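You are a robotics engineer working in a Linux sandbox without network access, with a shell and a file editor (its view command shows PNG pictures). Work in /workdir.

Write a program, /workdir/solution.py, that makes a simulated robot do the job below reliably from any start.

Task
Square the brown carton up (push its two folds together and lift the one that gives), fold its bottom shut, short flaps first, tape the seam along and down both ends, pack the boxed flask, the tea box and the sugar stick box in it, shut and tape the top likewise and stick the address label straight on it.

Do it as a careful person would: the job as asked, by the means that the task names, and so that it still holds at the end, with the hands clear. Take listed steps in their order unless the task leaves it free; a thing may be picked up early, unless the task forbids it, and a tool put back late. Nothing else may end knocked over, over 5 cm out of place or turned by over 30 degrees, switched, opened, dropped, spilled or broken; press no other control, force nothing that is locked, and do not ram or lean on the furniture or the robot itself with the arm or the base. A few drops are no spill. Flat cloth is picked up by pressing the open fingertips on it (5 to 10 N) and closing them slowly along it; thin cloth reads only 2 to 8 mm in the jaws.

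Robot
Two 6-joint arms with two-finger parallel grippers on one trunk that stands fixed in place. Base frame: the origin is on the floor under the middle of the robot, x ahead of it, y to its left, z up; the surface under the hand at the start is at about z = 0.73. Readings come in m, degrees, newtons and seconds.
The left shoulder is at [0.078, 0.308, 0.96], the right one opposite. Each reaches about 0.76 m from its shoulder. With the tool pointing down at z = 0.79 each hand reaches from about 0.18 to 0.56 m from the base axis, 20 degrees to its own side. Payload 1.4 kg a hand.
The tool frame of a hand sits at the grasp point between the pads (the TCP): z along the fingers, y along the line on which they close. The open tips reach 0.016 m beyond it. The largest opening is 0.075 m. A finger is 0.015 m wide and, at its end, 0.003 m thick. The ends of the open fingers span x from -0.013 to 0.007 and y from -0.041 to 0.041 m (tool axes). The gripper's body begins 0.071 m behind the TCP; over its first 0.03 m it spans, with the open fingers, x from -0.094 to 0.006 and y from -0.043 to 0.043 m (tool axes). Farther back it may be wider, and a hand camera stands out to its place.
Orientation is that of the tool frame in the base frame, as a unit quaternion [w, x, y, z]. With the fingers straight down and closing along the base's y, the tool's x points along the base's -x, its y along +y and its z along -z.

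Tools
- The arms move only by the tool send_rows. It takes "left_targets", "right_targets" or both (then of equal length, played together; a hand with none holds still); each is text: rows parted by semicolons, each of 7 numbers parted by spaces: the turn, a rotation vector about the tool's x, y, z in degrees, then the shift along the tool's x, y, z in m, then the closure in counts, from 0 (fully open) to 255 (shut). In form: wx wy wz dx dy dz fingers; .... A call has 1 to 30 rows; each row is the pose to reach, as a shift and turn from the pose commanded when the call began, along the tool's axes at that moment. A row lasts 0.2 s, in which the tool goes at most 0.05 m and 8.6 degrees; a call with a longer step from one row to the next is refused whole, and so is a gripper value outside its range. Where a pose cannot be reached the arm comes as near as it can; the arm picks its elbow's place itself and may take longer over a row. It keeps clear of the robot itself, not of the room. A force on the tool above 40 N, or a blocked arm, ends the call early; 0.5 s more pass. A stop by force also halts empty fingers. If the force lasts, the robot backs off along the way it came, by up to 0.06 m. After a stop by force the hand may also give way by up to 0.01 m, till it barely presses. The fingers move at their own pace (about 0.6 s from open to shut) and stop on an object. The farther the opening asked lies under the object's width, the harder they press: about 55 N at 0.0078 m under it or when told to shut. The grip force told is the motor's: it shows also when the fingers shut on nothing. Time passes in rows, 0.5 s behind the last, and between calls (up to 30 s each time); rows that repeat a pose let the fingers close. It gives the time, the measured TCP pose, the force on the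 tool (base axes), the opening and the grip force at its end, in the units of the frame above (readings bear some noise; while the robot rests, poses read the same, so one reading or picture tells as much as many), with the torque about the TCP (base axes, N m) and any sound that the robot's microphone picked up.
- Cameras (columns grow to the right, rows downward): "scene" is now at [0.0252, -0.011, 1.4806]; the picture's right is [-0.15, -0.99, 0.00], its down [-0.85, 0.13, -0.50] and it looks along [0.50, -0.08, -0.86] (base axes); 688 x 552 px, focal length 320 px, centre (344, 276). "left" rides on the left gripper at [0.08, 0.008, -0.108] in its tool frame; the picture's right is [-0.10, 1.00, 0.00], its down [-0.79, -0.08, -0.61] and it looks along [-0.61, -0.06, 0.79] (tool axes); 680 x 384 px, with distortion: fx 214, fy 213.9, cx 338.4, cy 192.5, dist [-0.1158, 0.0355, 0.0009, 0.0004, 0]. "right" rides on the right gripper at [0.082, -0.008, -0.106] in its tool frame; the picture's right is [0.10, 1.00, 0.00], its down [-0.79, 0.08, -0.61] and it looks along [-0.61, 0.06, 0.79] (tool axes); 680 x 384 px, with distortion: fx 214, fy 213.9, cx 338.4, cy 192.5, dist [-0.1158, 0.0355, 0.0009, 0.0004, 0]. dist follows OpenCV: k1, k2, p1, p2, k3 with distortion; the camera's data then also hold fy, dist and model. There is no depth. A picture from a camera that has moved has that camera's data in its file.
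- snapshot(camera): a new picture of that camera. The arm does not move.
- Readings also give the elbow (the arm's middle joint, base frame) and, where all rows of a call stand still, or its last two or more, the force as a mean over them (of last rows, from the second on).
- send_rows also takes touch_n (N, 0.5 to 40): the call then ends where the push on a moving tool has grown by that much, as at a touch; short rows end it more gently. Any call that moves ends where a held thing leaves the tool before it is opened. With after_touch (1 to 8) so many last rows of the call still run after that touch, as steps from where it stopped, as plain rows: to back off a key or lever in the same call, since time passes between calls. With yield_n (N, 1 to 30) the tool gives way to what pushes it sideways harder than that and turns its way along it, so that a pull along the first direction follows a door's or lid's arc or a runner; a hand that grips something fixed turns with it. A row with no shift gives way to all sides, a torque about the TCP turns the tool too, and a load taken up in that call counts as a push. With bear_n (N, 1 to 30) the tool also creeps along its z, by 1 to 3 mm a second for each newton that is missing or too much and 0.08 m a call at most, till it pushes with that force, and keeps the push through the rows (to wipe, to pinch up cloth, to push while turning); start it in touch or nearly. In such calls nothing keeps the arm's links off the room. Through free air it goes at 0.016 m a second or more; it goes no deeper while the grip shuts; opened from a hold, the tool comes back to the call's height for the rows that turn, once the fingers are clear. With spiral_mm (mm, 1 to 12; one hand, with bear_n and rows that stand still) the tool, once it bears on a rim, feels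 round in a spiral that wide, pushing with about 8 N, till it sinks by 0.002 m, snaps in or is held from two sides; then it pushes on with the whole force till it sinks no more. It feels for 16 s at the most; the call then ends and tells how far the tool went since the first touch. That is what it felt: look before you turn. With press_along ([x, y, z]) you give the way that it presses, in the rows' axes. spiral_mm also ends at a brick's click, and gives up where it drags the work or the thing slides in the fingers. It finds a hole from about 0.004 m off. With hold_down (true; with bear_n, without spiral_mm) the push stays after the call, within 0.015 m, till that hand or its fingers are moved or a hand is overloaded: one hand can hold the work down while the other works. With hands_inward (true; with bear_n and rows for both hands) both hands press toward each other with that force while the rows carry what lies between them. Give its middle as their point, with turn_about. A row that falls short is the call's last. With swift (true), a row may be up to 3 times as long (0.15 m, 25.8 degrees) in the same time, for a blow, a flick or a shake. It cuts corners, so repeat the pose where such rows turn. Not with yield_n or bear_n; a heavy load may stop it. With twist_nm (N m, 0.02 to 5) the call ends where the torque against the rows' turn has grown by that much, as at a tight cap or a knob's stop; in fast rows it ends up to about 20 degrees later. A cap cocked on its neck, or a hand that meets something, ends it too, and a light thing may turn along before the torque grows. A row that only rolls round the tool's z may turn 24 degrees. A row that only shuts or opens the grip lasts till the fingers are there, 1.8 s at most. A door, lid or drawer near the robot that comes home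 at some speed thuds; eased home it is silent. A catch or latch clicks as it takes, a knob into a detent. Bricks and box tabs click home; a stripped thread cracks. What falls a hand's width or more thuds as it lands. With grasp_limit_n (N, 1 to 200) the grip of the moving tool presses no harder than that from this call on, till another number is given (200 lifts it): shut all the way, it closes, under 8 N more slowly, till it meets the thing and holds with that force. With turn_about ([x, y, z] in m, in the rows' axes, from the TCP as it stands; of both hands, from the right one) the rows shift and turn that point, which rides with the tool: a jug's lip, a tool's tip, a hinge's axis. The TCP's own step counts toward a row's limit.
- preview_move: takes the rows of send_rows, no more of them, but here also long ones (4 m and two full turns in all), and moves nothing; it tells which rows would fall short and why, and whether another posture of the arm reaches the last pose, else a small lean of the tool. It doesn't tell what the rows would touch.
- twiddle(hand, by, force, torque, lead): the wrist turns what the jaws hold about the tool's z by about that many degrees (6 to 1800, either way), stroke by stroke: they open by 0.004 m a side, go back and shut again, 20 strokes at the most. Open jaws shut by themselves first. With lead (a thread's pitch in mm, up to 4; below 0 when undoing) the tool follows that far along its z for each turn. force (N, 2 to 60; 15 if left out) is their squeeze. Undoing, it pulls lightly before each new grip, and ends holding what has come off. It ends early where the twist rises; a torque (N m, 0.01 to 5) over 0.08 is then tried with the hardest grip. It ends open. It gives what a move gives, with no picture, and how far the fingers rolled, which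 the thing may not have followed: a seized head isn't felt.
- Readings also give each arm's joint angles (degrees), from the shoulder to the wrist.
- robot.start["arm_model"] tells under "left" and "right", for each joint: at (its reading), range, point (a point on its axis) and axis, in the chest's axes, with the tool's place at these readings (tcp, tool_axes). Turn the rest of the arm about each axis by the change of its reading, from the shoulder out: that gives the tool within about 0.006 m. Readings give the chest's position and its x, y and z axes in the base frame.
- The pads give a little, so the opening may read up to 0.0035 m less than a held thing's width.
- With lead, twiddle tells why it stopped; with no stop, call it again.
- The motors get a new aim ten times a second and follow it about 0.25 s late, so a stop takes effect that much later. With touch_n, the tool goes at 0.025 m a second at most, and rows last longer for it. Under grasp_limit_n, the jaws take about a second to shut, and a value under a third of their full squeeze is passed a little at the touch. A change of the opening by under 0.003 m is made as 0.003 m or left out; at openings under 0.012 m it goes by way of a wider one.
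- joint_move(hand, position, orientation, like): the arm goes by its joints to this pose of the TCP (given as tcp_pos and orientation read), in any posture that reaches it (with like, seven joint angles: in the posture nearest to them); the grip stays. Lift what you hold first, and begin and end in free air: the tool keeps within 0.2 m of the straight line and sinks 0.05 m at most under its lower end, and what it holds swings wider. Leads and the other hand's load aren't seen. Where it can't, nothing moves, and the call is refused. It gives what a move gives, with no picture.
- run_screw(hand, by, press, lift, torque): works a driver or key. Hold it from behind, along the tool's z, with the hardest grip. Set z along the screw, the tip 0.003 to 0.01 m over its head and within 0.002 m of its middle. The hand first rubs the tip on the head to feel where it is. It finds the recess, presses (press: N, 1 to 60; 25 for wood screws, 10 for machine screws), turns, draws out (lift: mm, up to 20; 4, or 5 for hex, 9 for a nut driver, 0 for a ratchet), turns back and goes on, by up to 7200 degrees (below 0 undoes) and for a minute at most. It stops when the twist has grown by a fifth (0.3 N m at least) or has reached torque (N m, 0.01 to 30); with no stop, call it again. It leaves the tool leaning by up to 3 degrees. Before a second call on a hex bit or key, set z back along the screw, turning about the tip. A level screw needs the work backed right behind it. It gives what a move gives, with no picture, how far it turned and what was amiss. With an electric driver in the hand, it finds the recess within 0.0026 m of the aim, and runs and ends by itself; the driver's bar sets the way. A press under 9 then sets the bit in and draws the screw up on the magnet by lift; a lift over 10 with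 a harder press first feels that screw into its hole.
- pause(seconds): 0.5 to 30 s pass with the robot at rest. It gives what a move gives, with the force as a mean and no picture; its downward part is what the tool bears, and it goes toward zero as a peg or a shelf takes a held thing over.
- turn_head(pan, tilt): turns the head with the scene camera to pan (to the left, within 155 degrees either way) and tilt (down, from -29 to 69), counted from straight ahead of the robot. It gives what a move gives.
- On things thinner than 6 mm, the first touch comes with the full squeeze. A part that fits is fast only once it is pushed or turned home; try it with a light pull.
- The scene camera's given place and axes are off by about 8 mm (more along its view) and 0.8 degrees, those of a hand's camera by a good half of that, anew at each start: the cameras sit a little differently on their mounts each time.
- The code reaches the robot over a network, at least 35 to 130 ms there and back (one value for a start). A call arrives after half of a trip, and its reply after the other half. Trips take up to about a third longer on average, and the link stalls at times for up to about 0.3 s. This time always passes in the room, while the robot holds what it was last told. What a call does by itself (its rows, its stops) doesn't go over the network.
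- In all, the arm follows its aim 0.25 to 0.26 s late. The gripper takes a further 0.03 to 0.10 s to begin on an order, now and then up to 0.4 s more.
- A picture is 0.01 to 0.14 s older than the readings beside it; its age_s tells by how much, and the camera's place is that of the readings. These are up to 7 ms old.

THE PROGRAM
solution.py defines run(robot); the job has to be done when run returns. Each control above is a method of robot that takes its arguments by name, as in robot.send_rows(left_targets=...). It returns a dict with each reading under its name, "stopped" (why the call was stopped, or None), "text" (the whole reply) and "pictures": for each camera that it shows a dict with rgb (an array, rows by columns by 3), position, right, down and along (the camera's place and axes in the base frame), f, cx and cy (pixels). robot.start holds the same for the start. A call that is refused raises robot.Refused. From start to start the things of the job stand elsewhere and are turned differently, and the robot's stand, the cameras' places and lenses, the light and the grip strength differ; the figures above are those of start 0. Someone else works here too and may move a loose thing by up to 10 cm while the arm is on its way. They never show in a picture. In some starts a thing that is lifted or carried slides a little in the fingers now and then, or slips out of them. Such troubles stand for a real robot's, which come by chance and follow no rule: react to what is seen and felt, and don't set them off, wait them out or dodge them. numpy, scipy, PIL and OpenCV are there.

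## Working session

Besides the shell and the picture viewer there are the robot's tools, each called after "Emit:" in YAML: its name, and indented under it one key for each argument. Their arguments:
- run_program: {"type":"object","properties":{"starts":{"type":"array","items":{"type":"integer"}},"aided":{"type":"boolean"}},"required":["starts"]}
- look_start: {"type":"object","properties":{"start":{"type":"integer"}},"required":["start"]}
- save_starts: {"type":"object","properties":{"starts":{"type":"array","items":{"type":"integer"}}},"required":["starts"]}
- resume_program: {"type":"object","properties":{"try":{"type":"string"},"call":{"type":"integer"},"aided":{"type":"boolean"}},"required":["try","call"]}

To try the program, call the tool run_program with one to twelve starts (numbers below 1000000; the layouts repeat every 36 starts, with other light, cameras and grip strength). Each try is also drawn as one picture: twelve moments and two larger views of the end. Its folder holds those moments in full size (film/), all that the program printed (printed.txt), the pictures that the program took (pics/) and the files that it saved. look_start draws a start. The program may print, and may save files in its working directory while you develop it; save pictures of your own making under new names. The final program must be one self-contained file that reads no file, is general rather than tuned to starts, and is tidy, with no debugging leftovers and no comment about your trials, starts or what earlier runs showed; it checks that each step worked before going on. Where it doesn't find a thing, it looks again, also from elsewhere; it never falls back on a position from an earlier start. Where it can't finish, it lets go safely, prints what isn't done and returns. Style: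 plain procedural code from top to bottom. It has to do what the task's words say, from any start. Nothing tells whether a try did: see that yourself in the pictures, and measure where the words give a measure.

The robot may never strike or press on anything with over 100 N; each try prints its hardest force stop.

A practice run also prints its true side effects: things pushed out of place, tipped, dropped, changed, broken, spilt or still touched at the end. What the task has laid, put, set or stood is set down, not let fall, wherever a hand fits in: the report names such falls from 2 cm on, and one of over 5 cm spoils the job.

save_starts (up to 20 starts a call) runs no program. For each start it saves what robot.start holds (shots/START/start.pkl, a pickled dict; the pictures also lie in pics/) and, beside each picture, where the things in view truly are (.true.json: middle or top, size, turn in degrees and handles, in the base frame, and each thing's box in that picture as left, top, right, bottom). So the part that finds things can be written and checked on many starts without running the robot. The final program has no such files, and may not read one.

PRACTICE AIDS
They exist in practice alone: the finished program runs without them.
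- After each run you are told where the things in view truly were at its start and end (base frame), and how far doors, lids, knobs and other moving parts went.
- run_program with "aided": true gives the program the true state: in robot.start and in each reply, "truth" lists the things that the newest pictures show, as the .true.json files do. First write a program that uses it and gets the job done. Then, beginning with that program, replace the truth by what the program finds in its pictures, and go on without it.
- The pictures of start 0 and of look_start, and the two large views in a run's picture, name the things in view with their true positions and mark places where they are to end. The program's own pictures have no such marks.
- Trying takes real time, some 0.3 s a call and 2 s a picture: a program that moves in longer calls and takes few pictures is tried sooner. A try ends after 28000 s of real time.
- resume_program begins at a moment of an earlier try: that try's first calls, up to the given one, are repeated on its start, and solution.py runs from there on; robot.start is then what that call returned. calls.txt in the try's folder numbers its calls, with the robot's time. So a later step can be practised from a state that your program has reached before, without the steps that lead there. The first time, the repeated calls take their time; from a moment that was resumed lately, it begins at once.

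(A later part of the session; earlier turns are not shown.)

Emit:
run_program:
  starts: [12,21,23,24,26,27,28,29,31,32,33,35]
  aided: true

```text
start 12: the program ran to its end; ended at 1261 s after 697 calls; force stops 0; side effects: sugar stick box was let fall 2 cm into its place; picture: runs/110_start12/film.png
truly, at the start (base frame, m): brown carton middle [0.479, -0.23, 0.732], turned -71.0 degrees; boxed flask middle [0.332, 0.095, 0.757], turned -86.0 degrees; brown carton inside top [0.437, -0.244, 0.818], turned -71.0 degrees; tea box middle [0.459, 0.054, 0.751], turned 18.0 degrees; sugar stick box middle [0.479, 0.201, 0.747], turned -163.0 degrees; address label middle [0.635, -0.009, 0.805], turned -86.0 degrees; brown carton left bottom flap middle [0.382, -0.226, 0.739], turned to 0.0 degrees (shut 90.0, open 0.0); brown carton front bottom flap middle [0.39, -0.261, 0.732], turned to 0.0 degrees (shut 90.0, open 0.0); brown carton left wall middle [0.467, -0.196, 0.739], turned to 2.0 degrees (shut 90.0, open 0.0); brown carton back bottom flap middle [0.447, -0.421, 0.742], turned to 0.0 degrees (shut 90.0, open 0.0); brown carton left top flap middle [0.552, -0.167, 0.739], turned to 0.0 degrees (shut 90.0, open 0.0); brown carton front top flap middle [0.567, -0.198, 0.732], turned to 0.0 degrees (shut 90.0, open 0.0); brown carton back wall middle [0.535, -0.39, 0.742], turned to 178.0 degrees (shut 90.0, open 0.0); brown carton back top flap middle [0.624, -0.359, 0.742], turned to 0.0 degrees (shut 90.0, open 0.0)
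truly, at the end (base frame, m): brown carton middle [0.463, -0.224, 0.782], turned 153.0 degrees; brown carton inside top [0.503, -0.147, 0.738], turned 153.0 degrees; sugar stick box middle [0.536, -0.221, 0.755], turned 155.0 degrees; address label middle [0.635, -0.009, 0.805], turned -86.0 degrees; red tape gun middle [0.426, -0.506, 0.759], turned 74.0 degrees
truly, parts that move: brown carton left bottom flap turns from 90 (shut) to 0 (open) degrees: 0 at the start, 0 to 126.7 on the way, 89.7 at the end; brown carton front bottom flap turns from 90 (shut) to 0 (open) degrees: 0 at the start, -0.8 to 90.3 on the way, 90 at the end; brown carton left wall turns from 90 (shut) to 0 (open) degrees: 2 at the start, 2 to 135 on the way, 87.7 at the end; brown carton back bottom flap turns from 90 (shut) to 0 (open) degrees: 0 at the start, -8.1 to 90.3 on the way, 90 at the end; brown carton left top flap turns from 90 (shut) to 0 (open) degrees: 0 at the start, -2 to 112.5 on the way, 90 at the end; brown carton front top flap turns from 90 (shut) to 0 (open) degrees: 0 at the start, -2.7 to 90.3 on the way, 90.2 at the end; brown carton back wall turns from 90 (shut) to 0 (open) degrees: 178 at the start, 45 to 178 on the way, 92.3 at the end; brown carton back top flap turns from 90 (shut) to 0 (open) degrees: 0 at the start, -1.6 to 90.3 on the way, 90.3 at the end
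Trying to square the carton: the sugar was moved.
Trying to shut and tape the top: stopped in row 2 (left hand): the arm was blocked (hand on something outside); the commanded pose is now the measured one.
Trying to shut and tape the top: stopped in row 2 (left hand): the arm was blocked (hand on something outside); the commanded pose is now the measured one.
Trying to shut and tape the top: stopped in row 2 (left hand): the arm was blocked (hand on something outside); the commanded pose is now the measured one.
Trying to shut and tape the top: stopped in row 2 (left hand): the arm was blocked (hand on something outside); the commanded pose is now the measured one.
Trying to shut and tape the top: stopped in row 2 (left hand): the arm was blocked (hand on something outside); the commanded pose is now the measured one.
Not done: shut and tape the top, put the gun back, stick the label on.

start 21: the program ran to its end; ended at 1019 s after 503 calls; force stops 0; side effects: wp tea was dropped, not set down; tea box was let fall 10 cm into its place; picture: runs/110_start21/film.png
truly, at the start (base frame, m): brown carton middle [0.522, -0.238, 0.732], turned -84.0 degrees; boxed flask middle [0.416, 0.023, 0.757], turned -88.0 degrees; brown carton inside top [0.478, -0.242, 0.818], turned -84.0 degrees; tea box middle [0.55, 0.036, 0.751], turned -177.0 degrees; sugar stick box middle [0.706, -0.039, 0.747], turned 0.0 degrees; address label middle [0.68, 0.081, 0.805], turned -68.0 degrees; brown carton left bottom flap middle [0.429, -0.212, 0.739], turned to 0.0 degrees (shut 90.0, open 0.0); brown carton front bottom flap middle [0.429, -0.247, 0.732], turned to 0.0 degrees (shut 90.0, open 0.0); brown carton back bottom flap middle [0.447,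 -0.416, 0.742], turned to 0.0 degrees (shut 90.0, open 0.0); brown carton left wall middle [0.518, -0.203, 0.739], turned to 2.0 degrees (shut 90.0, open 0.0); brown carton back wall middle [0.54, -0.406, 0.742], turned to 178.0 degrees (shut 90.0, open 0.0); brown carton left top flap middle [0.608, -0.193, 0.739], turned to 0.0 degrees (shut 90.0, open 0.0); brown carton back top flap middle [0.634, -0.397, 0.742], turned to 0.0 degrees (shut 90.0, open 0.0)
truly, at the end (base frame, m): brown carton middle [0.355, -0.098, 0.782], turned 129.0 degrees; boxed flask middle [0.477, -0.023, 0.764], turned -50.0 degrees; brown carton inside top [0.422, -0.044, 0.738], turned 129.0 degrees; tea box middle [0.725, 0.221, 0.756], turned 138.0 degrees; sugar stick box middle [0.391, 0.196, 0.747], turned -78.0 degrees; address label middle [0.68, 0.081, 0.805], turned -68.0 degrees; red tape gun middle [0.466, -0.466, 0.759], turned 65.0 degrees
truly, parts that move: brown carton left bottom flap turns from 90 (shut) to 0 (open) degrees: 0 at the start, -2.2 to 122.5 on the way, 89.9 at the end; brown carton front bottom flap turns from 90 (shut) to 0 (open) degrees: 0 at the start, -2.4 to 90.3 on the way, 90.2 at the end; brown carton back bottom flap turns from 90 (shut) to 0 (open) degrees: 0 at the start, -7.3 to 90.3 on the way, 90.2 at the end; brown carton left wall turns from 90 (shut) to 0 (open) degrees: 2 at the start, 2 to 135 on the way, 87.7 at the end; brown carton back wall turns from 90 (shut) to 0 (open) degrees: 178 at the start, 45 to 178 on the way, 92.3 at the end; brown carton left top flap turns from 90 (shut) to 0 (open) degrees: 0 at the start, -3.7 to 10.2 on the way, -1.5 at the end; brown carton back top flap turns from 90 (shut) to 0 (open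) degrees: 0 at the start, -1.9 to 2.9 on the way, 0.1 at the end; brown carton front top flap turns from 90 (shut) to 0 (open) degrees: 0 at the start, -1.7 to 5.2 on the way, -0.3 at the end
Trying to square the carton: the fingers don't get down beside the sugar.
Trying to square the carton: the fingers don't get down beside the sugar.
Trying to square the carton: something lies where the sugar is to go.
Drawing the right hand back: stopped in row 11 (right hand): the held thing left the tool; the commanded pose is now the measured one.
Trying to shut and tape the bottom: a short flap isn't in the jaws.
Trying to shut and tape the bottom: a short flap isn't in the jaws.
Trying to shut and tape the bottom: a short flap isn't in the jaws.
Trying to shut and tape the bottom: a short flap isn't in the jaws.
Trying to pack the tea: stopped in row 6 (left hand): the held thing left the tool; the commanded pose is now the measured one.
Trying to pack the tea: the left arm doesn't reach.
Trying to pack the tea: the left arm doesn't reach.
Trying to pack the tea: the left arm doesn't reach.
Trying to pack the tea: the left arm doesn't reach.
Not done: pack the tea, pack the sugar, shut and tape the top, put the gun back, stick the label on.

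start 23: the program ran to its end; ended at 876 s after 472 calls; force stops 0; side effects: none; picture: runs/110_start23/film.png
truly, at the start (base frame, m): brown carton middle [0.409, -0.079, 0.732], turned -86.0 degrees; boxed flask middle [0.372, 0.21, 0.757], turned -90.0 degrees; brown carton inside top [0.364, -0.082, 0.818], turned -86.0 degrees; tea box middle [0.526, 0.362, 0.751], turned 42.0 degrees; sugar stick box middle [0.48, 0.13, 0.747], turned 7.0 degrees; address label middle [0.64, 0.196, 0.805], turned -116.0 degrees; brown carton left bottom flap middle [0.317, -0.05, 0.739], turned to 0.0 degrees (shut 90.0, open 0.0); brown carton front bottom flap middle [0.315, -0.086, 0.732], turned to 0.0 degrees (shut 90.0, open 0.0); brown carton left wall middle [0.406, -0.044, 0.739], turned to 2.0 degrees (shut 90.0, open 0.0); brown carton back bottom flap middle [0.328, -0.255, 0.742], turned to 0.0 degrees (shut 90.0, open 0.0); brown carton left top flap middle [0.496, -0.037, 0.739], turned to 0.0 degrees (shut 90.0, open 0.0); brown carton back wall middle [0.421, -0.248, 0.742], turned to 178.0 degrees (shut 90.0, open 0.0); brown carton front top flap middle [0.502, -0.072, 0.732], turned to 0.0 degrees (shut 90.0, open 0.0); brown carton back top flap middle [0.515, -0.242, 0.742], turned to 0.0 degrees (shut 90.0, open 0.0); label feeder middle [0.663, 0.184, 0.767], turned -116.0 degrees
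truly, at the end (base frame, m): brown carton middle [0.425, -0.223, 0.782], turned 145.0 degrees; brown carton inside top [0.475, -0.152, 0.738], turned 145.0 degrees; sugar stick box middle [0.495, -0.23, 0.755], turned -35.0 degrees; address label middle [0.498, -0.12, 0.835], turned -126.0 degrees
truly, parts that move: brown carton left bottom flap turns from 90 (shut) to 0 (open) degrees: 0 at the start, -0.4 to 119.4 on the way, 89.8 at the end; brown carton front bottom flap turns from 90 (shut) to 0 (open) degrees: 0 at the start, -4.9 to 90.3 on the way, 90 at the end; brown carton left wall turns from 90 (shut) to 0 (open) degrees: 2 at the start, 2 to 106.8 on the way, 87.9 at the end; brown carton back bottom flap turns from 90 (shut) to 0 (open) degrees: 0 at the start, -9.9 to 90.3 on the way, 90 at the end; brown carton left top flap turns from 90 (shut) to 0 (open) degrees: 0 at the start, -4.5 to 115.2 on the way, 90 at the end; brown carton back wall turns from 90 (shut) to 0 (open) degrees: 178 at the start, 73.2 to 178 on the way, 92.1 at the end; brown carton front top flap turns from 90 (shut) to 0 (open) degrees: 0 at the start, -2.5 to 90 on the way, 89.9 at the end; brown carton back top flap turns from 90 (shut) to 0 (open) degrees: 0 at the start, -1.7 to 90.3 on the way, 90.2 at the end
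The carton is packed, taped and labelled.

start 24: the program ran to its end; ended at 909 s after 611 calls; force stops 0; side effects: none; picture: runs/110_start24/film.png
truly, at the start (base frame, m): brown carton middle [0.427, -0.131, 0.732], turned -80.0 degrees; boxed flask middle [0.325, 0.15, 0.757], turned -90.0 degrees; brown carton inside top [0.383, -0.139, 0.818], turned -80.0 degrees; tea box middle [0.494, 0.227, 0.751], turned -157.0 degrees; sugar stick box middle [0.431, 0.089, 0.747], turned -14.0 degrees; address label middle [0.619, 0.164, 0.805], turned -101.0 degrees; brown carton left bottom flap middle [0.333, -0.112, 0.739], turned to 0.0 degrees (shut 90.0, open 0.0); brown carton front bottom flap middle [0.335, -0.147, 0.732], turned to 0.0 degrees (shut 90.0, open 0.0); brown carton left wall middle [0.421, -0.096, 0.739], turned to 2.0 degrees (shut 90.0, open 0.0); brown carton back bottom flap middle [0.365, -0.315, 0.742], turned to 0.0 degrees (shut 90.0, open 0.0); brown carton back wall middle [0.458, -0.298, 0.742], turned to 178.0 degrees (shut 90.0, open 0.0); brown carton left top flap middle [0.509, -0.08, 0.739], turned to 0.0 degrees (shut 90.0, open 0.0); brown carton front top flap middle [0.52, -0.114, 0.732], turned to 0.0 degrees (shut 90.0, open 0.0); brown carton back top flap middle [0.55, -0.281, 0.742], turned to 0.0 degrees (shut 90.0, open 0.0)
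truly, at the end (base frame, m): brown carton middle [0.438, -0.232, 0.866], turned -19.0 degrees; boxed flask middle [0.499, 0.354, 0.757], turned -9.0 degrees; brown carton inside top [0.467, -0.15, 0.911], turned -19.0 degrees; tea box middle [0.442, 0.222, 0.751], turned 178.0 degrees; sugar stick box middle [0.33, 0.312, 0.747], turned -37.0 degrees; address label middle [0.619, 0.164, 0.805], turned -101.0 degrees; red tape gun middle [0.43, -0.52, 0.759], turned 73.0 degrees
truly, parts that move: brown carton left bottom flap turns from 90 (shut) to 0 (open) degrees: 0 at the start, 0 to 126.9 on the way, 90 at the end; brown carton front bottom flap turns from 90 (shut) to 0 (open) degrees: 0 at the start, -1.3 to 90.3 on the way, 90.3 at the end; brown carton left wall turns from 90 (shut) to 0 (open) degrees: 2 at the start, 2 to 105 on the way, 89.3 at the end; brown carton back bottom flap turns from 90 (shut) to 0 (open) degrees: 0 at the start, -6.9 to 90.3 on the way, 90.3 at the end; brown carton back wall turns from 90 (shut) to 0 (open) degrees: 178 at the start, 75 to 178 on the way, 90.7 at the end; brown carton left top flap turns from 90 (shut) to 0 (open) degrees: 0 at the start, 0 to 0 on the way, -0 at the end; brown carton front top flap turns from 90 (shut) to 0 (open) degrees: 0 at the start, -1.1 to 4.8 on the way, 1.7 at the end; brown carton back top flap turns from 90 (shut) to 0 (open) degrees: 0 at the start, -1 to 2 on the way, 1.8 at the end
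Trying to shut and tape the bottom: the tape has a gap.
Starting the strip: the right arm doesn't reach.
Starting the strip: the right arm doesn't reach.
Starting the strip: the right arm doesn't reach.
Starting the strip: the right arm doesn't reach.
Trying to shut and tape the bottom: the strip can't be started.
Starting the strip: the right arm doesn't reach.
Starting the strip: the right arm doesn't reach.
Starting the strip: the right arm doesn't reach.
Starting the strip: the right arm doesn't reach.
Trying to shut and tape the bottom: the strip can't be started.
Starting the strip: the right arm doesn't reach.
Starting the strip: the right arm doesn't reach.
Starting the strip: the right arm doesn't reach.
Starting the strip: the right arm doesn't reach.
Trying to shut and tape the bottom: the strip can't be started.
Starting the strip: the right arm doesn't reach.
Starting the strip: the right arm doesn't reach.
Starting the strip: the right arm doesn't reach.
Starting the strip: the right arm doesn't reach.
Trying to shut and tape the bottom: the strip can't be started.
Not done: shut and tape the bottom, lay it on its end, stand it upright, pack the flask, pack the tea, pack the sugar, shut and tape the top, put the gun back, stick the label on.

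start 26: the program ran to its end; ended at 1192 s after 666 calls; force stops 0; side effects: none; picture: runs/110_start26/film.png
truly, at the start (base frame, m): brown carton middle [0.448, -0.098, 0.732], turned -80.0 degrees; boxed flask middle [0.335, 0.138, 0.757], turned -91.0 degrees; brown carton inside top [0.404, -0.106, 0.818], turned -80.0 degrees; tea box middle [0.432, 0.239, 0.751], turned -60.0 degrees; sugar stick box middle [0.448, 0.072, 0.747], turned 0.0 degrees; address label middle [0.569, 0.217, 0.805], turned -83.0 degrees; brown carton left bottom flap middle [0.354, -0.079, 0.739], turned to 0.0 degrees (shut 90.0, open 0.0); brown carton front bottom flap middle [0.356, -0.114, 0.732], turned to 0.0 degrees (shut 90.0, open 0.0); brown carton left wall middle [0.442, -0.063, 0.739], turned to 2.0 degrees (shut 90.0, open 0.0); label feeder middle [0.595, 0.22, 0.767], turned -83.0 degrees; brown carton back bottom flap middle [0.385, -0.282, 0.742], turned to 0.0 degrees (shut 90.0, open 0.0); brown carton left top flap middle [0.531, -0.048, 0.739], turned to 0.0 degrees (shut 90.0, open 0.0); brown carton back wall middle [0.478, -0.265, 0.742], turned to 178.0 degrees (shut 90.0, open 0.0); brown carton back top flap middle [0.57, -0.249, 0.742], turned to 0.0 degrees (shut 90.0, open 0.0)
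truly, at the end (base frame, m): brown carton middle [0.443, -0.239, 0.782], turned 155.0 degrees; brown carton inside top [0.48, -0.16, 0.738], turned 155.0 degrees; sugar stick box middle [0.513, -0.239, 0.755], turned -25.0 degrees; address label middle [0.501, -0.125, 0.835], turned -116.0 degrees; red tape gun middle [0.493, -0.552, 0.759], turned 12.0 degrees
truly, parts that move: brown carton left bottom flap turns from 90 (shut) to 0 (open) degrees: 0 at the start, 0 to 114.6 on the way, 89.8 at the end; brown carton front bottom flap turns from 90 (shut) to 0 (open) degrees: 0 at the start, -2.6 to 90.3 on the way, 90 at the end; brown carton left wall turns from 90 (shut) to 0 (open) degrees: 2 at the start, 2 to 105.3 on the way, 88.8 at the end; brown carton back bottom flap turns from 90 (shut) to 0 (open) degrees: 0 at the start, -8.3 to 90.3 on the way, 90 at the end; brown carton left top flap turns from 90 (shut) to 0 (open) degrees: 0 at the start, -2.2 to 112.5 on the way, 89.9 at the end; brown carton back wall turns from 90 (shut) to 0 (open) degrees: 178 at the start, 74.7 to 178 on the way, 91.2 at the end; brown carton back top flap turns from 90 (shut) to 0 (open) degrees: 0 at the start, -1.1 to 90.3 on the way, 90.2 at the end; brown carton front top flap turns from 90 (shut) to 0 (open) degrees: 0 at the start, -2 to 90.3 on the way, 90.2 at the end
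Trying to shut and tape the bottom: the tape has a gap.
Trying to pack the sugar: stopped in row 6 (left hand): the held thing left the tool; the commanded pose is now the measured one.
Starting the strip: stopped in row 7 (right hand): the held thing left the tool; the commanded pose is now the measured one.
Trying to shut and tape the top: stopped in row 2 (left hand): the arm was blocked (hand on something outside); the commanded pose is now the measured one.
The carton is packed, taped and labelled.

start 27: the program ran to its end; ended at 948 s after 505 calls; force stops 0; side effects: none; picture: runs/110_start27/film.png
truly, at the start (base frame, m): brown carton middle [0.466, -0.216, 0.732], turned -69.0 degrees; boxed flask middle [0.383, 0.253, 0.757], turned -95.0 degrees; brown carton inside top [0.424, -0.232, 0.818], turned -69.0 degrees; tea box middle [0.497, 0.181, 0.751], turned 115.0 degrees; sugar stick box middle [0.418, 0.049, 0.747], turned 36.0 degrees; address label middle [0.627, 0.138, 0.805], turned -111.0 degrees; brown carton left bottom flap middle [0.37, -0.215, 0.739], turned to 0.0 degrees (shut 90.0, open 0.0); brown carton front bottom flap middle [0.378, -0.249, 0.732], turned to 0.0 degrees (shut 90.0, open 0.0); brown carton left wall middle [0.454, -0.183, 0.739], turned to 2.0 degrees (shut 90.0, open 0.0); brown carton left top flap middle [0.538, -0.152, 0.739], turned to 0.0 degrees (shut 90.0, open 0.0); brown carton front top flap middle [0.554, -0.183, 0.732], turned to 0.0 degrees (shut 90.0, open 0.0); brown carton back bottom flap middle [0.438, -0.408, 0.742], turned to 0.0 degrees (shut 90.0, open 0.0); brown carton back wall middle [0.526, -0.375, 0.742], turned to 178.0 degrees (shut 90.0, open 0.0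); brown carton back top flap middle [0.614, -0.342, 0.742], turned to 0.0 degrees (shut 90.0, open 0.0)
truly, at the end (base frame, m): brown carton middle [0.427, -0.218, 0.782], turned 147.0 degrees; brown carton inside top [0.474, -0.145, 0.738], turned 147.0 degrees; sugar stick box middle [0.502, -0.222, 0.755], turned -32.0 degrees; address label middle [0.5, -0.109, 0.836], turned -123.0 degrees
truly, parts that move: brown carton left bottom flap turns from 90 (shut) to 0 (open) degrees: 0 at the start, 0 to 119 on the way, 89.8 at the end; brown carton front bottom flap turns from 90 (shut) to 0 (open) degrees: 0 at the start, -0.7 to 90.3 on the way, 90 at the end; brown carton left wall turns from 90 (shut) to 0 (open) degrees: 2 at the start, 2 to 105.8 on the way, 90.6 at the end; brown carton left top flap turns from 90 (shut) to 0 (open) degrees: 0 at the start, -2.1 to 115.1 on the way, 90 at the end; brown carton front top flap turns from 90 (shut) to 0 (open) degrees: 0 at the start, -4.6 to 90.3 on the way, 90.2 at the end; brown carton back bottom flap turns from 90 (shut) to 0 (open) degrees: 0 at the start, -7.9 to 90.3 on the way, 90 at the end; brown carton back wall turns from 90 (shut) to 0 (open) degrees: 178 at the start, 74.2 to 178 on the way, 89.4 at the end; brown carton back top flap turns from 90 (shut) to 0 (open) degrees: 0 at the start, -2.1 to 90.3 on the way, 90.2 at the end
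The carton is packed, taped and labelled.

start 28: the program ran to its end; ended at 919 s after 495 calls; force stops 0; side effects: none; picture: runs/110_start28/film.png
truly, at the start (base frame, m): boxed flask middle [0.421, -0.002, 0.757], turned 82.0 degrees; brown carton inside top [0.493, -0.215, 0.818], turned -90.0 degrees; tea box middle [0.558, 0.163, 0.751], turned 69.0 degrees; sugar stick box middle [0.534, -0.058, 0.747], turned -178.0 degrees; address label middle [0.663, 0.06, 0.805], turned -90.0 degrees; brown carton left bottom flap middle [0.448, -0.18, 0.739], turned to 0.0 degrees (shut 90.0, open 0.0); brown carton front bottom flap middle [0.444, -0.215, 0.732], turned to 0.0 degrees (shut 90.0, open 0.0); brown carton left wall middle [0.538, -0.18, 0.739], turned to 2.0 degrees (shut 90.0, open 0.0); brown carton back bottom flap middle [0.444, -0.385, 0.742], turned to 0.0 degrees (shut 90.0, open 0.0); brown carton back wall middle [0.538, -0.385, 0.742], turned to 178.0 degrees (shut 90.0, open 0.0); brown carton left top flap middle [0.628, -0.18, 0.739], turned to 0.0 degrees (shut 90.0, open 0.0)
truly, at the end (base frame, m): brown carton middle [0.427, -0.246, 0.782], turned 146.0 degrees; sugar stick box middle [0.493, -0.254, 0.755], turned 145.0 degrees; address label middle [0.496, -0.136, 0.835], turned -124.0 degrees
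truly, parts that move: brown carton left bottom flap turns from 90 (shut) to 0 (open) degrees: 0 at the start, 0 to 113.1 on the way, 89.7 at the end; brown carton front bottom flap turns from 90 (shut) to 0 (open) degrees: 0 at the start, -1.1 to 90 on the way, 90 at the end; brown carton left wall turns from 90 (shut) to 0 (open) degrees: 2 at the start, 2 to 104.2 on the way, 87.7 at the end; brown carton back bottom flap turns from 90 (shut) to 0 (open) degrees: 0 at the start, -6.6 to 90.3 on the way, 90 at the end; brown carton back wall turns from 90 (shut) to 0 (open) degrees: 178 at the start, 75.8 to 178 on the way, 92.3 at the end; brown carton left top flap turns from 90 (shut) to 0 (open) degrees: 0 at the start, -1.7 to 111.2 on the way, 90 at the end; brown carton front top flap turns from 90 (shut) to 0 (open) degrees: 0 at the start, -5.2 to 90.1 on the way, 90 at the end; brown carton back top flap turns from 90 (shut) to 0 (open) degrees: 0 at the start, -2.3 to 90.3 on the way, 90.2 at the end
The carton is packed, taped and labelled.

start 29: the program ran to its end; ended at 1202 s after 688 calls; force stops 0; side effects: none; picture: runs/110_start29/film.png
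truly, at the start (base frame, m): brown carton middle [0.438, -0.165, 0.732], turned -90.0 degrees; boxed flask middle [0.328, 0.122, 0.757], turned -75.0 degrees; brown carton inside top [0.393, -0.165, 0.818], turned -90.0 degrees; tea box middle [0.445, 0.217, 0.751], turned 129.0 degrees; sugar stick box middle [0.455, 0.063, 0.747], turned 171.0 degrees; address label middle [0.563, 0.11, 0.805], turned -90.0 degrees; brown carton front bottom flap middle [0.344, -0.165, 0.732], turned to 0.0 degrees (shut 90.0, open 0.0); brown carton left bottom flap middle [0.348, -0.13, 0.739], turned to 0.0 degrees (shut 90.0, open 0.0); brown carton back bottom flap middle [0.344, -0.335, 0.742], turned to 0.0 degrees (shut 90.0, open 0.0); brown carton left wall middle [0.438, -0.13, 0.739], turned to 2.0 degrees (shut 90.0, open 0.0); brown carton back wall middle [0.438, -0.335, 0.742], turned to 178.0 degrees (shut 90.0, open 0.0); brown carton front top flap middle [0.532, -0.165, 0.732], turned to 0.0 degrees (shut 90.0, open 0.0); brown carton left top flap middle [0.528, -0.13, 0.739], turned to 0.0 degrees (shut 90.0, open 0.0); brown carton back top flap middle [0.532, -0.335, 0.742], turned to 0.0 degrees (shut 90.0, open 0.0)
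truly, at the end (base frame, m): brown carton middle [0.472, -0.231, 0.782], turned 154.0 degrees; brown carton inside top [0.51, -0.154, 0.738], turned 154.0 degrees; sugar stick box middle [0.544, -0.231, 0.755], turned 154.0 degrees; address label middle [0.563, 0.11, 0.805], turned -90.0 degrees; red tape gun middle [0.43, -0.526, 0.759], turned 75.0 degrees
truly, parts that move: brown carton front bottom flap turns from 90 (shut) to 0 (open) degrees: 0 at the start, -1.2 to 90.3 on the way, 90 at the end; brown carton left bottom flap turns from 90 (shut) to 0 (open) degrees: 0 at the start, 0 to 126.1 on the way, 89.8 at the end; brown carton back bottom flap turns from 90 (shut) to 0 (open) degrees: 0 at the start, -6.4 to 90.3 on the way, 90 at the end; brown carton left wall turns from 90 (shut) to 0 (open) degrees: 2 at the start, 2 to 104.8 on the way, 90.9 at the end; brown carton back wall turns from 90 (shut) to 0 (open) degrees: 178 at the start, 75.2 to 178 on the way, 89.1 at the end; brown carton front top flap turns from 90 (shut) to 0 (open) degrees: 0 at the start, -2.9 to 90.3 on the way, 90.2 at the end; brown carton left top flap turns from 90 (shut) to 0 (open) degrees: 0 at the start, -3.4 to 115.1 on the way, 90 at the end; brown carton back top flap turns from 90 (shut) to 0 (open) degrees: 0 at the start, -1.3 to 90.3 on the way, 90.2 at the end
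Trying to shut and tape the top: stopped in row 2 (left hand): the arm was blocked (hand on something outside); the commanded pose is now the measured one.
Trying to shut and tape the top: stopped in row 2 (left hand): the arm was blocked (hand on something outside); the commanded pose is now the measured one.
Trying to shut and tape the top: stopped in row 2 (left hand): the arm was blocked (hand on something outside); the commanded pose is now the measured one.
Trying to shut and tape the top: stopped in row 2 (left hand): the arm was blocked (hand on something outside); the commanded pose is now the measured one.
Trying to shut and tape the top: stopped in row 2 (left hand): the arm was blocked (hand on something outside); the commanded pose is now the measured one.
Not done: shut and tape the top, put the gun back, stick the label on.

start 31: the program ran to its end; ended at 1222 s after 692 calls; force stops 0; side effects: none; picture: runs/110_start31/film.png
truly, at the start (base frame, m): boxed flask middle [0.33, 0.092, 0.757], turned -86.0 degrees; brown carton inside top [0.411, -0.19, 0.818], turned -90.0 degrees; tea box middle [0.498, 0.159, 0.751], turned -161.0 degrees; sugar stick box middle [0.429, 0.009, 0.747], turned 86.0 degrees; address label middle [0.638, 0.005, 0.805], turned -93.0 degrees; brown carton left bottom flap middle [0.366, -0.155, 0.739], turned to 0.0 degrees (shut 90.0, open 0.0); brown carton front bottom flap middle [0.362, -0.19, 0.732], turned to 0.0 degrees (shut 90.0, open 0.0); brown carton left wall middle [0.456, -0.154, 0.739], turned to 2.0 degrees (shut 90.0, open 0.0); brown carton back bottom flap middle [0.363, -0.36, 0.742], turned to 0.0 degrees (shut 90.0, open 0.0); brown carton back wall middle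 [0.456, -0.359, 0.742], turned to 178.0 degrees (shut 90.0, open 0.0); brown carton left top flap middle [0.545, -0.154, 0.739], turned to 0.0 degrees (shut 90.0, open 0.0); brown carton front top flap middle [0.55, -0.189, 0.732], turned to 0.0 degrees (shut 90.0, open 0.0); brown carton back top flap middle [0.55, -0.359, 0.742], turned to 0.0 degrees (shut 90.0, open 0.0)
truly, at the end (base frame, m): brown carton middle [0.426, -0.228, 0.782], turned 152.0 degrees; brown carton inside top [0.467, -0.151, 0.738], turned 152.0 degrees; sugar stick box middle [0.486, -0.229, 0.755], turned 151.0 degrees; address label middle [0.638, 0.005, 0.805], turned -93.0 degrees; red tape gun middle [0.443, -0.527, 0.759], turned 74.0 degrees
truly, parts that move: brown carton left bottom flap turns from 90 (shut) to 0 (open) degrees: 0 at the start, 0 to 125.6 on the way, 89.8 at the end; brown carton front bottom flap turns from 90 (shut) to 0 (open) degrees: 0 at the start, -1.2 to 90.3 on the way, 90 at the end; brown carton left wall turns from 90 (shut) to 0 (open) degrees: 2 at the start, 2 to 102.6 on the way, 88.9 at the end; brown carton back bottom flap turns from 90 (shut) to 0 (open) degrees: 0 at the start, -7.1 to 90.3 on the way, 90 at the end; brown carton back wall turns from 90 (shut) to 0 (open) degrees: 178 at the start, 77.4 to 178 on the way, 91.1 at the end; brown carton left top flap turns from 90 (shut) to 0 (open) degrees: 0 at the start, -2 to 112.1 on the way, 90 at the end; brown carton front top flap turns from 90 (shut) to 0 (open) degrees: 0 at the start, -3 to 90.3 on the way, 90.2 at the end; brown carton back top flap turns from 90 (shut) to 0 (open) degrees: 0 at the start, -1.3 to 90.3 on the way, 90.3 at the end
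Trying to shut and tape the bottom: stopped in row 2 (left hand): the arm was blocked (hand on something outside); the commanded pose is now the measured one.
Trying to shut and tape the top: stopped in row 2 (left hand): the arm was blocked (hand on something outside); the commanded pose is now the measured one.
Trying to shut and tape the top: stopped in row 2 (left hand): the arm was blocked (hand on something outside); the commanded pose is now the measured one.
Trying to shut and tape the top: stopped in row 2 (left hand): the arm was blocked (hand on something outside); the commanded pose is now the measured one.
Trying to shut and tape the top: stopped in row 2 (left hand): the arm was blocked (hand on something outside); the commanded pose is now the measured one.
Trying to shut and tape the top: stopped in row 2 (left hand): the arm was blocked (hand on something outside); the commanded pose is now the measured one.
Not done: shut and tape the top, put the gun back, stick the label on.

start 32: the program ran to its end; ended at 804 s after 467 calls; force stops 0; side effects: none; picture: runs/110_start32/film.png
truly, at the start (base frame, m): brown carton middle [0.488, -0.265, 0.732], turned -90.0 degrees; boxed flask middle [0.385, 0.025, 0.757], turned 85.0 degrees; brown carton inside top [0.443, -0.265, 0.818], turned -90.0 degrees; tea box middle [0.492, 0.088, 0.751], turned -139.0 degrees; sugar stick box middle [0.509, -0.048, 0.747], turned -119.0 degrees; address label middle [0.613, 0.01, 0.805], turned -90.0 degrees; brown carton left bottom flap middle [0.398, -0.23, 0.739], turned to 0.0 degrees (shut 90.0, open 0.0); brown carton front bottom flap middle [0.394, -0.265, 0.732], turned to 0.0 degrees (shut 90.0, open 0.0); brown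 carton left wall middle [0.488, -0.23, 0.739], turned to 2.0 degrees (shut 90.0, open 0.0); brown carton back bottom flap middle [0.394, -0.435, 0.742], turned to 0.0 degrees (shut 90.0, open 0.0); brown carton left top flap middle [0.578, -0.23, 0.739], turned to 0.0 degrees (shut 90.0, open 0.0); brown carton back wall middle [0.488, -0.435, 0.742], turned to 178.0 degrees (shut 90.0, open 0.0); brown carton front top flap middle [0.582, -0.265, 0.732], turned to 0.0 degrees (shut 90.0, open 0.0); brown carton back top flap middle [0.582, -0.435, 0.742], turned to 0.0 degrees (shut 90.0, open 0.0); label feeder middle [0.639, 0.01, 0.767], turned -90.0 degrees
truly, at the end (base frame, m): brown carton middle [0.416, -0.198, 0.866], turned -22.0 degrees; boxed flask middle [0.433, 0.22, 0.757], turned 145.0 degrees; brown carton inside top [0.449, -0.118, 0.911], turned -22.0 degrees; tea box middle [0.577, 0.241, 0.751], turned 164.0 degrees; sugar stick box middle [0.344, 0.159, 0.747], turned -79.0 degrees; address label middle [0.613, 0.01, 0.805], turned -90.0 degrees; red tape gun middle [0.421, -0.526, 0.759], turned 67.0 degrees
truly, parts that move: brown carton left bottom flap turns from 90 (shut) to 0 (open) degrees: 0 at the start, 0 to 125.5 on the way, 90 at the end; brown carton front bottom flap turns from 90 (shut) to 0 (open) degrees: 0 at the start, -0.9 to 90.3 on the way, 90.2 at the end; brown carton left wall turns from 90 (shut) to 0 (open) degrees: 2 at the start, 2 to 135 on the way, 87.7 at the end; brown carton back bottom flap turns from 90 (shut) to 0 (open) degrees: 0 at the start, -7 to 90.3 on the way, 90.3 at the end; brown carton left top flap turns from 90 (shut) to 0 (open) degrees: 0 at the start, 0 to 0 on the way, 0 at the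 end; brown carton back wall turns from 90 (shut) to 0 (open) degrees: 178 at the start, 45 to 178 on the way, 92.3 at the end; brown carton front top flap turns from 90 (shut) to 0 (open) degrees: 0 at the start, -1.2 to 4.9 on the way, 0.7 at the end; brown carton back top flap turns from 90 (shut) to 0 (open) degrees: 0 at the start, -1.1 to 3.8 on the way, 2.2 at the end
Trying to shut and tape the bottom: stopped in row 1 (left hand): the arm was blocked (hand on something outside); the commanded pose is now the measured one.
Trying to shut and tape the bottom: stopped in row 1 (left hand): the arm was blocked (hand on something outside); the commanded pose is now the measured one.
Trying to shut and tape the bottom: stopped in row 1 (left hand): the arm was blocked (hand on something outside); the commanded pose is now the measured one.
Trying to shut and tape the bottom: stopped in row 1 (left hand): the arm was blocked (hand on something outside); the commanded pose is now the measured one.
Trying to shut and tape the bottom: stopped in row 1 (left hand): the arm was blocked (hand on something outside); the commanded pose is now the measured one.
Not done: shut and tape the bottom, lay it on its end, stand it upright, pack the flask, pack the tea, pack the sugar, shut and tape the top, put the gun back, stick the label on.

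start 33: the program ran to its end; ended at 1554 s after 888 calls; force stops 0; side effects: none; picture: runs/110_start33/film.png
truly, at the start (base frame, m): brown carton middle [0.524, -0.255, 0.732], turned -116.0 degrees; boxed flask middle [0.376, 0.158, 0.757], turned 92.0 degrees; brown carton inside top [0.484, -0.236, 0.818], turned -116.0 degrees; tea box middle [0.467, 0.101, 0.751], turned 78.0 degrees; sugar stick box middle [0.455, -0.036, 0.747], turned 178.0 degrees; address label middle [0.606, 0.037, 0.805], turned -124.0 degrees; brown carton front bottom flap middle [0.44, -0.214, 0.732], turned to 0.0 degrees (shut 90.0, open 0.0); brown carton left bottom flap middle [0.459, -0.184, 0.739], turned to 0.0 degrees (shut 90.0, open 0.0); brown carton back bottom flap middle [0.364, -0.366, 0.742], turned to 0.0 degrees (shut 90.0, open 0.0); brown carton right bottom flap middle [0.352, -0.399, 0.735], turned to -0.0 degrees (shut 90.0, open 0.0); brown carton left wall middle [0.539, -0.224, 0.739], turned to 2.0 degrees (shut 90.0, open 0.0); brown carton back wall middle [0.449, -0.408, 0.742], turned to 178.0 degrees (shut 90.0, open 0.0); brown carton left top flap middle [0.62, -0.263, 0.739], turned to 0.0 degrees (shut 90.0, open 0.0); brown carton back top flap middle [0.533, -0.449, 0.742], turned to 0.0 degrees (shut 90.0, open 0.0); label feeder middle [0.628, 0.022, 0.767], turned -124.0 degrees
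truly, at the end (base frame, m): brown carton middle [0.448, -0.203, 0.782], turned 152.0 degrees; brown carton inside top [0.489, -0.126, 0.738], turned 152.0 degrees; sugar stick box middle [0.519, -0.204, 0.755], turned 151.0 degrees; address label middle [0.606, 0.037, 0.805], turned -124.0 degrees; red tape gun middle [0.423, -0.537, 0.759], turned 73.0 degrees
truly, parts that move: brown carton front bottom flap turns from 90 (shut) to 0 (open) degrees: 0 at the start, -1.3 to 90.3 on the way, 90 at the end; brown carton left bottom flap turns from 90 (shut) to 0 (open) degrees: 0 at the start, -0.1 to 125.1 on the way, 89.7 at the end; brown carton back bottom flap turns from 90 (shut) to 0 (open) degrees: 0 at the start, -8.1 to 90.3 on the way, 90 at the end; brown carton right bottom flap turns from 90 (shut) to 0 (open) degrees: -0 at the start, -0.3 to 119.3 on the way, 89.7 at the end; brown carton left wall turns from 90 (shut) to 0 (open) degrees: 2 at the start, 2 to 107.8 on the way, 90.2 at the end; brown carton back wall turns from 90 (shut) to 0 (open) degrees: 178 at the start, 72.2 to 178 on the way, 89.8 at the end; brown carton left top flap turns from 90 (shut) to 0 (open) degrees: 0 at the start, -2.6 to 115.3 on the way, 90 at the end; brown carton back top flap turns from 90 (shut) to 0 (open) degrees: 0 at the start, -1.8 to 90.3 on the way, 90.3 at the end
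Trying to shut and tape the bottom: stopped in row 2 (left hand): the arm was blocked (hand on something outside); the commanded pose is now the measured one.
Trying to shut and tape the bottom: stopped in row 2 (left hand): the arm was blocked (hand on something outside); the commanded pose is now the measured one.
Trying to shut and tape the bottom: stopped in row 2 (left hand): the arm was blocked (hand on something outside); the commanded pose is now the measured one.
Trying to shut and tape the top: stopped in row 2 (left hand): the arm was blocked (hand on something outside); the commanded pose is now the measured one.
Trying to shut and tape the top: stopped in row 2 (left hand): the arm was blocked (hand on something outside); the commanded pose is now the measured one.
Trying to shut and tape the top: stopped in row 2 (left hand): the arm was blocked (hand on something outside); the commanded pose is now the measured one.
Trying to shut and tape the top: stopped in row 2 (left hand): the arm was blocked (hand on something outside); the commanded pose is now the measured one.
Trying to shut and tape the top: stopped in row 2 (left hand): the arm was blocked (hand on something outside); the commanded pose is now the measured one.
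Not done: shut and tape the top, put the gun back, stick the label on.

start 35: the program ran to its end; ended at 299 s after 169 calls; force stops 0; side effects: none; picture: runs/110_start35/film.png
truly, at the start (base frame, m): boxed flask middle [0.349, 0.121, 0.757], turned 89.0 degrees; brown carton inside top [0.523, -0.202, 0.818], turned -118.0 degrees; tea box middle [0.559, 0.186, 0.751], turned -91.0 degrees; sugar stick box middle [0.504, 0.013, 0.747], turned -12.0 degrees; address label middle [0.645, 0.08, 0.805], turned -90.0 degrees; brown carton back bottom flap middle [0.4, -0.329, 0.742], turned to 0.0 degrees (shut 90.0, open 0.0); brown carton right bottom flap middle [0.387, -0.362, 0.735], turned to -0.0 degrees (shut 90.0, open 0.0); brown carton front bottom flap middle [0.48, -0.179, 0.732], turned to 0.0 degrees (shut 90.0, open 0.0); brown carton left bottom flap middle [0.5, -0.15, 0.739], turned to 0.0 degrees (shut 90.0, open 0.0); brown carton back wall middle [0.483, -0.373, 0.742], turned to 178.0 degrees (shut 90.0, open 0.0); brown carton left wall middle [0.579, -0.192, 0.739], turned to 2.0 degrees (shut 90.0, open 0.0); brown carton back top flap middle [0.566, -0.417, 0.742], turned to 0.0 degrees (shut 90.0, open 0.0); brown carton left top flap middle [0.659, -0.234, 0.739], turned to 0.0 degrees (shut 90.0, open 0.0)
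truly, at the end (base frame, m): boxed flask middle [0.591, 0.314, 0.757], turned -173.0 degrees; brown carton inside top [0.394, -0.066, 0.818], turned -124.0 degrees; tea box middle [0.549, 0.217, 0.751], turned -7.0 degrees; sugar stick box middle [0.438, 0.28, 0.747], turned 10.0 degrees; address label middle [0.645, 0.08, 0.805], turned -90.0 degrees; brown carton right top flap middle [0.391, -0.311, 0.735], turned to -0.0 degrees (shut 90.0, open 0.0); brown carton right wall middle [0.317, -0.262, 0.735], turned to 2.0 degrees (shut 90.0, open 0.0); brown carton back top flap middle [0.414, -0.284, 0.742], turned to 0.0 degrees (shut 90.0, open 0.0); brown carton back wall middle [0.336, -0.232, 0.742], turned to 178.0 degrees (shut 90.0, open 0.0)
truly, parts that move: brown carton back bottom flap turns from 90 (shut) to 0 (open) degrees: 0 at the start, 0 to 0 on the way, 0 at the end; brown carton right bottom flap turns from 90 (shut) to 0 (open) degrees: -0 at the start, -0 to -0 on the way, -0 at the end; brown carton front bottom flap turns from 90 (shut) to 0 (open) degrees: 0 at the start, 0 to 0 on the way, 0 at the end; brown carton left bottom flap turns from 90 (shut) to 0 (open) degrees: 0 at the start, 0 to 0 on the way, 0 at the end; brown carton back wall turns from 90 (shut) to 0 (open) degrees: 178 at the start, 178 to 178 on the way, 178 at the end; brown carton left wall turns from 90 (shut) to 0 (open) degrees: 2 at the start, 2 to 2 on the way, 2 at the end; brown carton back top flap turns from 90 (shut) to 0 (open) degrees: 0 at the start, 0 to 0 on the way, 0 at the end; brown carton left top flap turns from 90 (shut) to 0 (open) degrees: 0 at the start, 0 to 0 on the way, 0 at the end
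Trying to square the carton: the fingers aren't at the folds.
Trying to square the carton: the fingers aren't at the folds.
Trying to square the carton: the fingers aren't at the folds.
Trying to square the carton: the fingers aren't at the folds.
Trying to square the carton: the fingers aren't at the folds.
Not done: square the carton, stand it bottom up, shut and tape the bottom, lay it on its end, stand it upright, pack the flask, pack the tea, pack the sugar, shut and tape the top, put the gun back, stick the label on.
```

```bash
cd /workdir; for s in 12 23 26 27 28 29 31 32 33; do echo "# $s"; grep -E "run_strip:178[456]" runs/110_start$s/log.txt | sed -E 's/\|R e[^|]*\|/ /; s/stopped in (row [0-9]+).*/\1/; s/[0-9]+s run_strip:17//' | cut -c1-90 | awk '{printf "%s | ", $0; if (NR%3==0) print ""}' | head -3; done; echo; grep -ho "[a-z_]*:[0-9T]* .* D[0-9.]*" runs/110_start*/log.txt | awk '{for(i=1;i<=NF;i++) if ($i ~ /^D[0-9]/) {d=substr($i,2); if (d>m[$1]) m[$1]=d; n[$1]++}} END {for (k in m) print k, n[k], m[k]}' | sort
```

```text
# 12
242 84 |L[494,-79,939] e[1,-3,6] r1 F[2,-1,2] o0.0     | 243 85 |L[498,-79,934] e[6,-4,12] r2 F[3,-2,12] o0.0     | 244 86 |L[496,-75,933] e[3,0,3] r1 D19.1 F[-5,1,12] o0.0     | 
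440 84 |L[521,-76,855] e[-1,-3,5] r1 F[2,0,2] o0.0     | 441 85 |L[525,-76,851] e[3,-2,11] r2 F[2,-1,11] o0.0     | 442 86 |L[528,-80,859] e[0,0,0] r0 F[-1,0,0] o0.0    STOP row 2 | 
502 84 |L[523,-75,855] e[0,-1,5] r0 F[-6,3,2] o0.0     | 503 85 |L[527,-75,850] e[4,-2,10] r2 F[-1,0,11] o0.0     | 504 86 |L[530,-81,859] e[0,0,0] r0 F[0,-1,0] o0.0    STOP row 2 | 
# 23
206 84 |L[493,-78,937] e[2,-1,5] r1 F[1,-1,2] o0.1     | 207 85 |L[500,-82,933] e[9,-5,10] r3 F[4,-2,13] o0.1     | 208 86 |L[496,-80,932] e[5,-4,3] r2 D20.2 F[1,0,14] o0.1     | 
403 84 |L[513,-83,854] e[3,1,4] r1 F[0,0,1] o0.0     | 404 85 |L[516,-85,849] e[6,-1,9] r2 F[2,-2,11] o0.0     | 405 86 |L[513,-85,848] e[3,-1,3] r1 D19.4 F[3,-2,14] o0.0     | 
# 26
203 84 |L[493,-72,939] e[1,-2,6] r1 F[0,0,1] o0.0     | 204 85 |L[496,-74,934] e[4,-4,12] r2 F[2,-1,12] o0.0     | 205 86 |L[492,-71,933] e[0,0,3] r1 D19.0 F[-1,1,12] o0.0     | 
303 84 |L[483,-77,939] e[1,-3,6] r1 F[-2,1,1] o0.0     | 304 85 |L[489,-79,934] e[6,-4,12] r3 D17.0 F[3,-2,13] o0.0     | 305 86 |L[486,-76,933] e[3,-2,3] r1 D19.7 F[-1,0,13] o0.0     | 
527 84 |L[529,-59,853] e[-9,13,3] r4 F[3,1,9] o0.0     | 528 85 |L[538,-67,848] e[0,4,8] r1 F[2,-1,14] o0.0     | 529 86 |L[540,-73,858] e[0,0,0] r0 F[-1,1,-1] o0.0    STOP row 2 | 
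# 27
228 84 |L[496,-70,937] e[1,-2,4] r1 F[2,-2,3] o0.0     | 229 85 |L[499,-73,932] e[4,-4,10] r2 F[2,-2,13] o0.0     | 230 86 |L[496,-69,931] e[1,-1,3] r1 D18.9 F[0,1,13] o0.0     | 
428 84 |L[535,-76,855] e[2,1,5] r1 F[-1,1,1] o0.0     | 429 85 |L[537,-78,847] e[4,-2,7] r1 F[5,-4,12] o0.0     | 430 86 |L[534,-76,845] e[1,1,2] r1 D18.7 F[-2,1,14] o0.0     | 
# 28
216 84 |L[486,-75,940] e[2,-2,8] r1 F[2,-2,2] o0.0   C=[407,-217,868,-30,90]   | 217 85 |L[490,-78,932] e[7,-4,9] r3 F[2,-2,12] o0.0   C=[411,-218,866,-30,90]  rip  | 218 86 |L[485,-73,931] e[1,1,3] r1 D18.9 F[-4,2,13] o0.0     | 
427 84 |L[501,-105,855] e[-2,0,4] r0 F[-4,4,0] o0.0     | 428 85 |L[507,-106,849] e[5,-1,8] r2 F[2,-1,12] o0.0     | 429 86 |L[505,-104,847] e[2,1,2] r1 D19.0 F[-4,2,14] o0.0     | 
# 29
221 84 |L[480,-72,939] e[0,-1,6] r0 F[0,0,1] o0.0     | 222 85 |L[484,-77,934] e[4,-6,11] r2 F[1,0,12] o0.0     | 223 86 |L[482,-73,933] e[2,-3,3] r1 D19.5 F[-4,2,12] o0.0     | 
419 84 |L[511,-82,855] e[0,-1,5] r0 F[-2,2,1] o0.0     | 420 85 |L[515,-82,851] e[4,-2,10] r1 F[2,-2,11] o0.0     | 421 86 |L[518,-88,858] e[0,0,0] r0 F[0,0,0] o0.0    STOP row 2 | 
489 84 |L[539,-85,856] e[0,-1,6] r1 F[1,-1,0] o0.0     | 490 85 |L[542,-85,850] e[3,-1,10] r1 F[-3,2,10] o0.0     | 491 86 |L[546,-92,859] e[0,0,0] r0 F[1,-1,1] o0.0    STOP row 2 | 
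# 31
186 84 |L[488,-75,939] e[-1,-1,7] r1 F[3,-2,1] o0.0     | 187 85 |L[494,-76,935] e[6,-3,12] r2 F[3,-2,12] o0.0     | 188 86 |L[497,-81,941] e[0,0,0] r0 F[0,0,-1] o0.0    STOP row 2 | 
242 84 |L[489,-76,939] e[1,-2,7] r1 F[3,-3,2] o0.0     | 243 85 |L[494,-75,935] e[6,-1,12] r3 F[0,-1,13] o0.0     | 244 86 |L[491,-73,934] e[3,0,3] r1 D19.4 F[0,1,13] o0.0     | 
438 84 |L[492,-80,855] e[-1,-1,5] r0 F[-4,2,0] o0.0     | 439 85 |L[494,-80,851] e[2,-1,11] r1 F[-2,2,10] o0.0     | 440 86 |L[500,-86,857] e[0,0,0] r0 F[0,-1,0] o0.0    STOP row 2 | 
# 32
217 84 |L[480,-46,939] e[1,-2,7] r1 F[1,0,2] o0.0     | 218 85 |L[487,-47,935] e[8,-3,13] r3 D17.3 F[1,-2,12] o0.0     | 219 86 |L[487,-52,942] e[0,0,0] r0 F[-1,0,-1] o0.0    STOP row 1 | 
275 84 |L[480,-48,939] e[2,-2,7] r1 F[2,-2,2] o0.0     | 276 85 |L[483,-51,935] e[5,-5,13] r2 F[-3,0,12] o0.0     | 277 86 |L[486,-55,943] e[0,0,0] r0 F[-1,1,0] o0.0    STOP row 1 | 
338 84 |L[480,-47,940] e[2,-1,7] r1 F[6,-3,1] o0.0     | 339 85 |L[485,-49,935] e[8,-3,13] r2 F[0,0,12] o0.0     | 340 86 |L[487,-54,943] e[0,0,0] r0 F[0,0,-1] o0.0    STOP row 1 | 
# 33
238 84 |L[480,-72,939] e[1,-2,7] r1 F[1,-1,2] o0.0     | 239 85 |L[487,-74,935] e[8,-4,12] r3 F[4,-3,12] o0.0     | 240 86 |L[486,-77,942] e[0,0,0] r0 F[-1,0,0] o0.0    STOP row 2 | 
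299 84 |L[481,-72,939] e[1,-2,7] r1 F[-1,1,1] o0.0     | 300 85 |L[488,-74,935] e[7,-5,13] r3 F[2,0,12] o0.0     | 301 86 |L[489,-78,942] e[0,0,0] r0 F[0,0,0] o0.0    STOP row 2 | 
368 84 |L[501,-93,940] e[1,-3,8] r1 F[2,-2,3] o0.2     | 369 85 |L[508,-96,935] e[8,-6,12] r4 D17.6 F[-3,1,11] o0.2     | 370 86 |L[508,-98,944] e[0,0,0] r0 F[0,-1,0] o0.2    STOP row 2 | 

end_strip:1797 55 20.2
end_strip:1798 16 20.0
end_strip:1802 50 19.9
end_strip:1806 15 19.9
end_strip:1807 15 19.9
end_strip:1808 15 19.9
end_strip:1809 15 19.7
hold_sealed:1850 5 17.8
hold_shut:1651 11 17.9
hold_shut:1654 11 17.9
hold_shut:1655T 11 17.9
mount_edge:1758 29 18.4
mount_edge:1763 25 18.3
pick_up:1020T 26 18.0
pick_up:1028 26 18.0
pick_up:1030 26 18.0
pick_up:1032 27 18.0
pick_up:1038 28 18.0
put_down:1048T 11 17.5
put_down:1052 11 17.5
put_down:1056 11 17.5
put_down:1060 11 17.5
put_down:1061 11 17.5
run_strip:1772 181 18.3
run_strip:1774 4 18.0
run_strip:1776 19 18.3
run_strip:1777 20 18.3
run_strip:1785 5 17.6
run_strip:1786 15 20.2
shift_gun:1153T 2 17.5
start_strip:1734T 27 18.0
start_strip:1736 18 18.0
start_strip:1739 22 18.5
start_strip:1741 17 18.4
start_strip:1748 9 17.5
start_strip:1750T 9 17.5
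```

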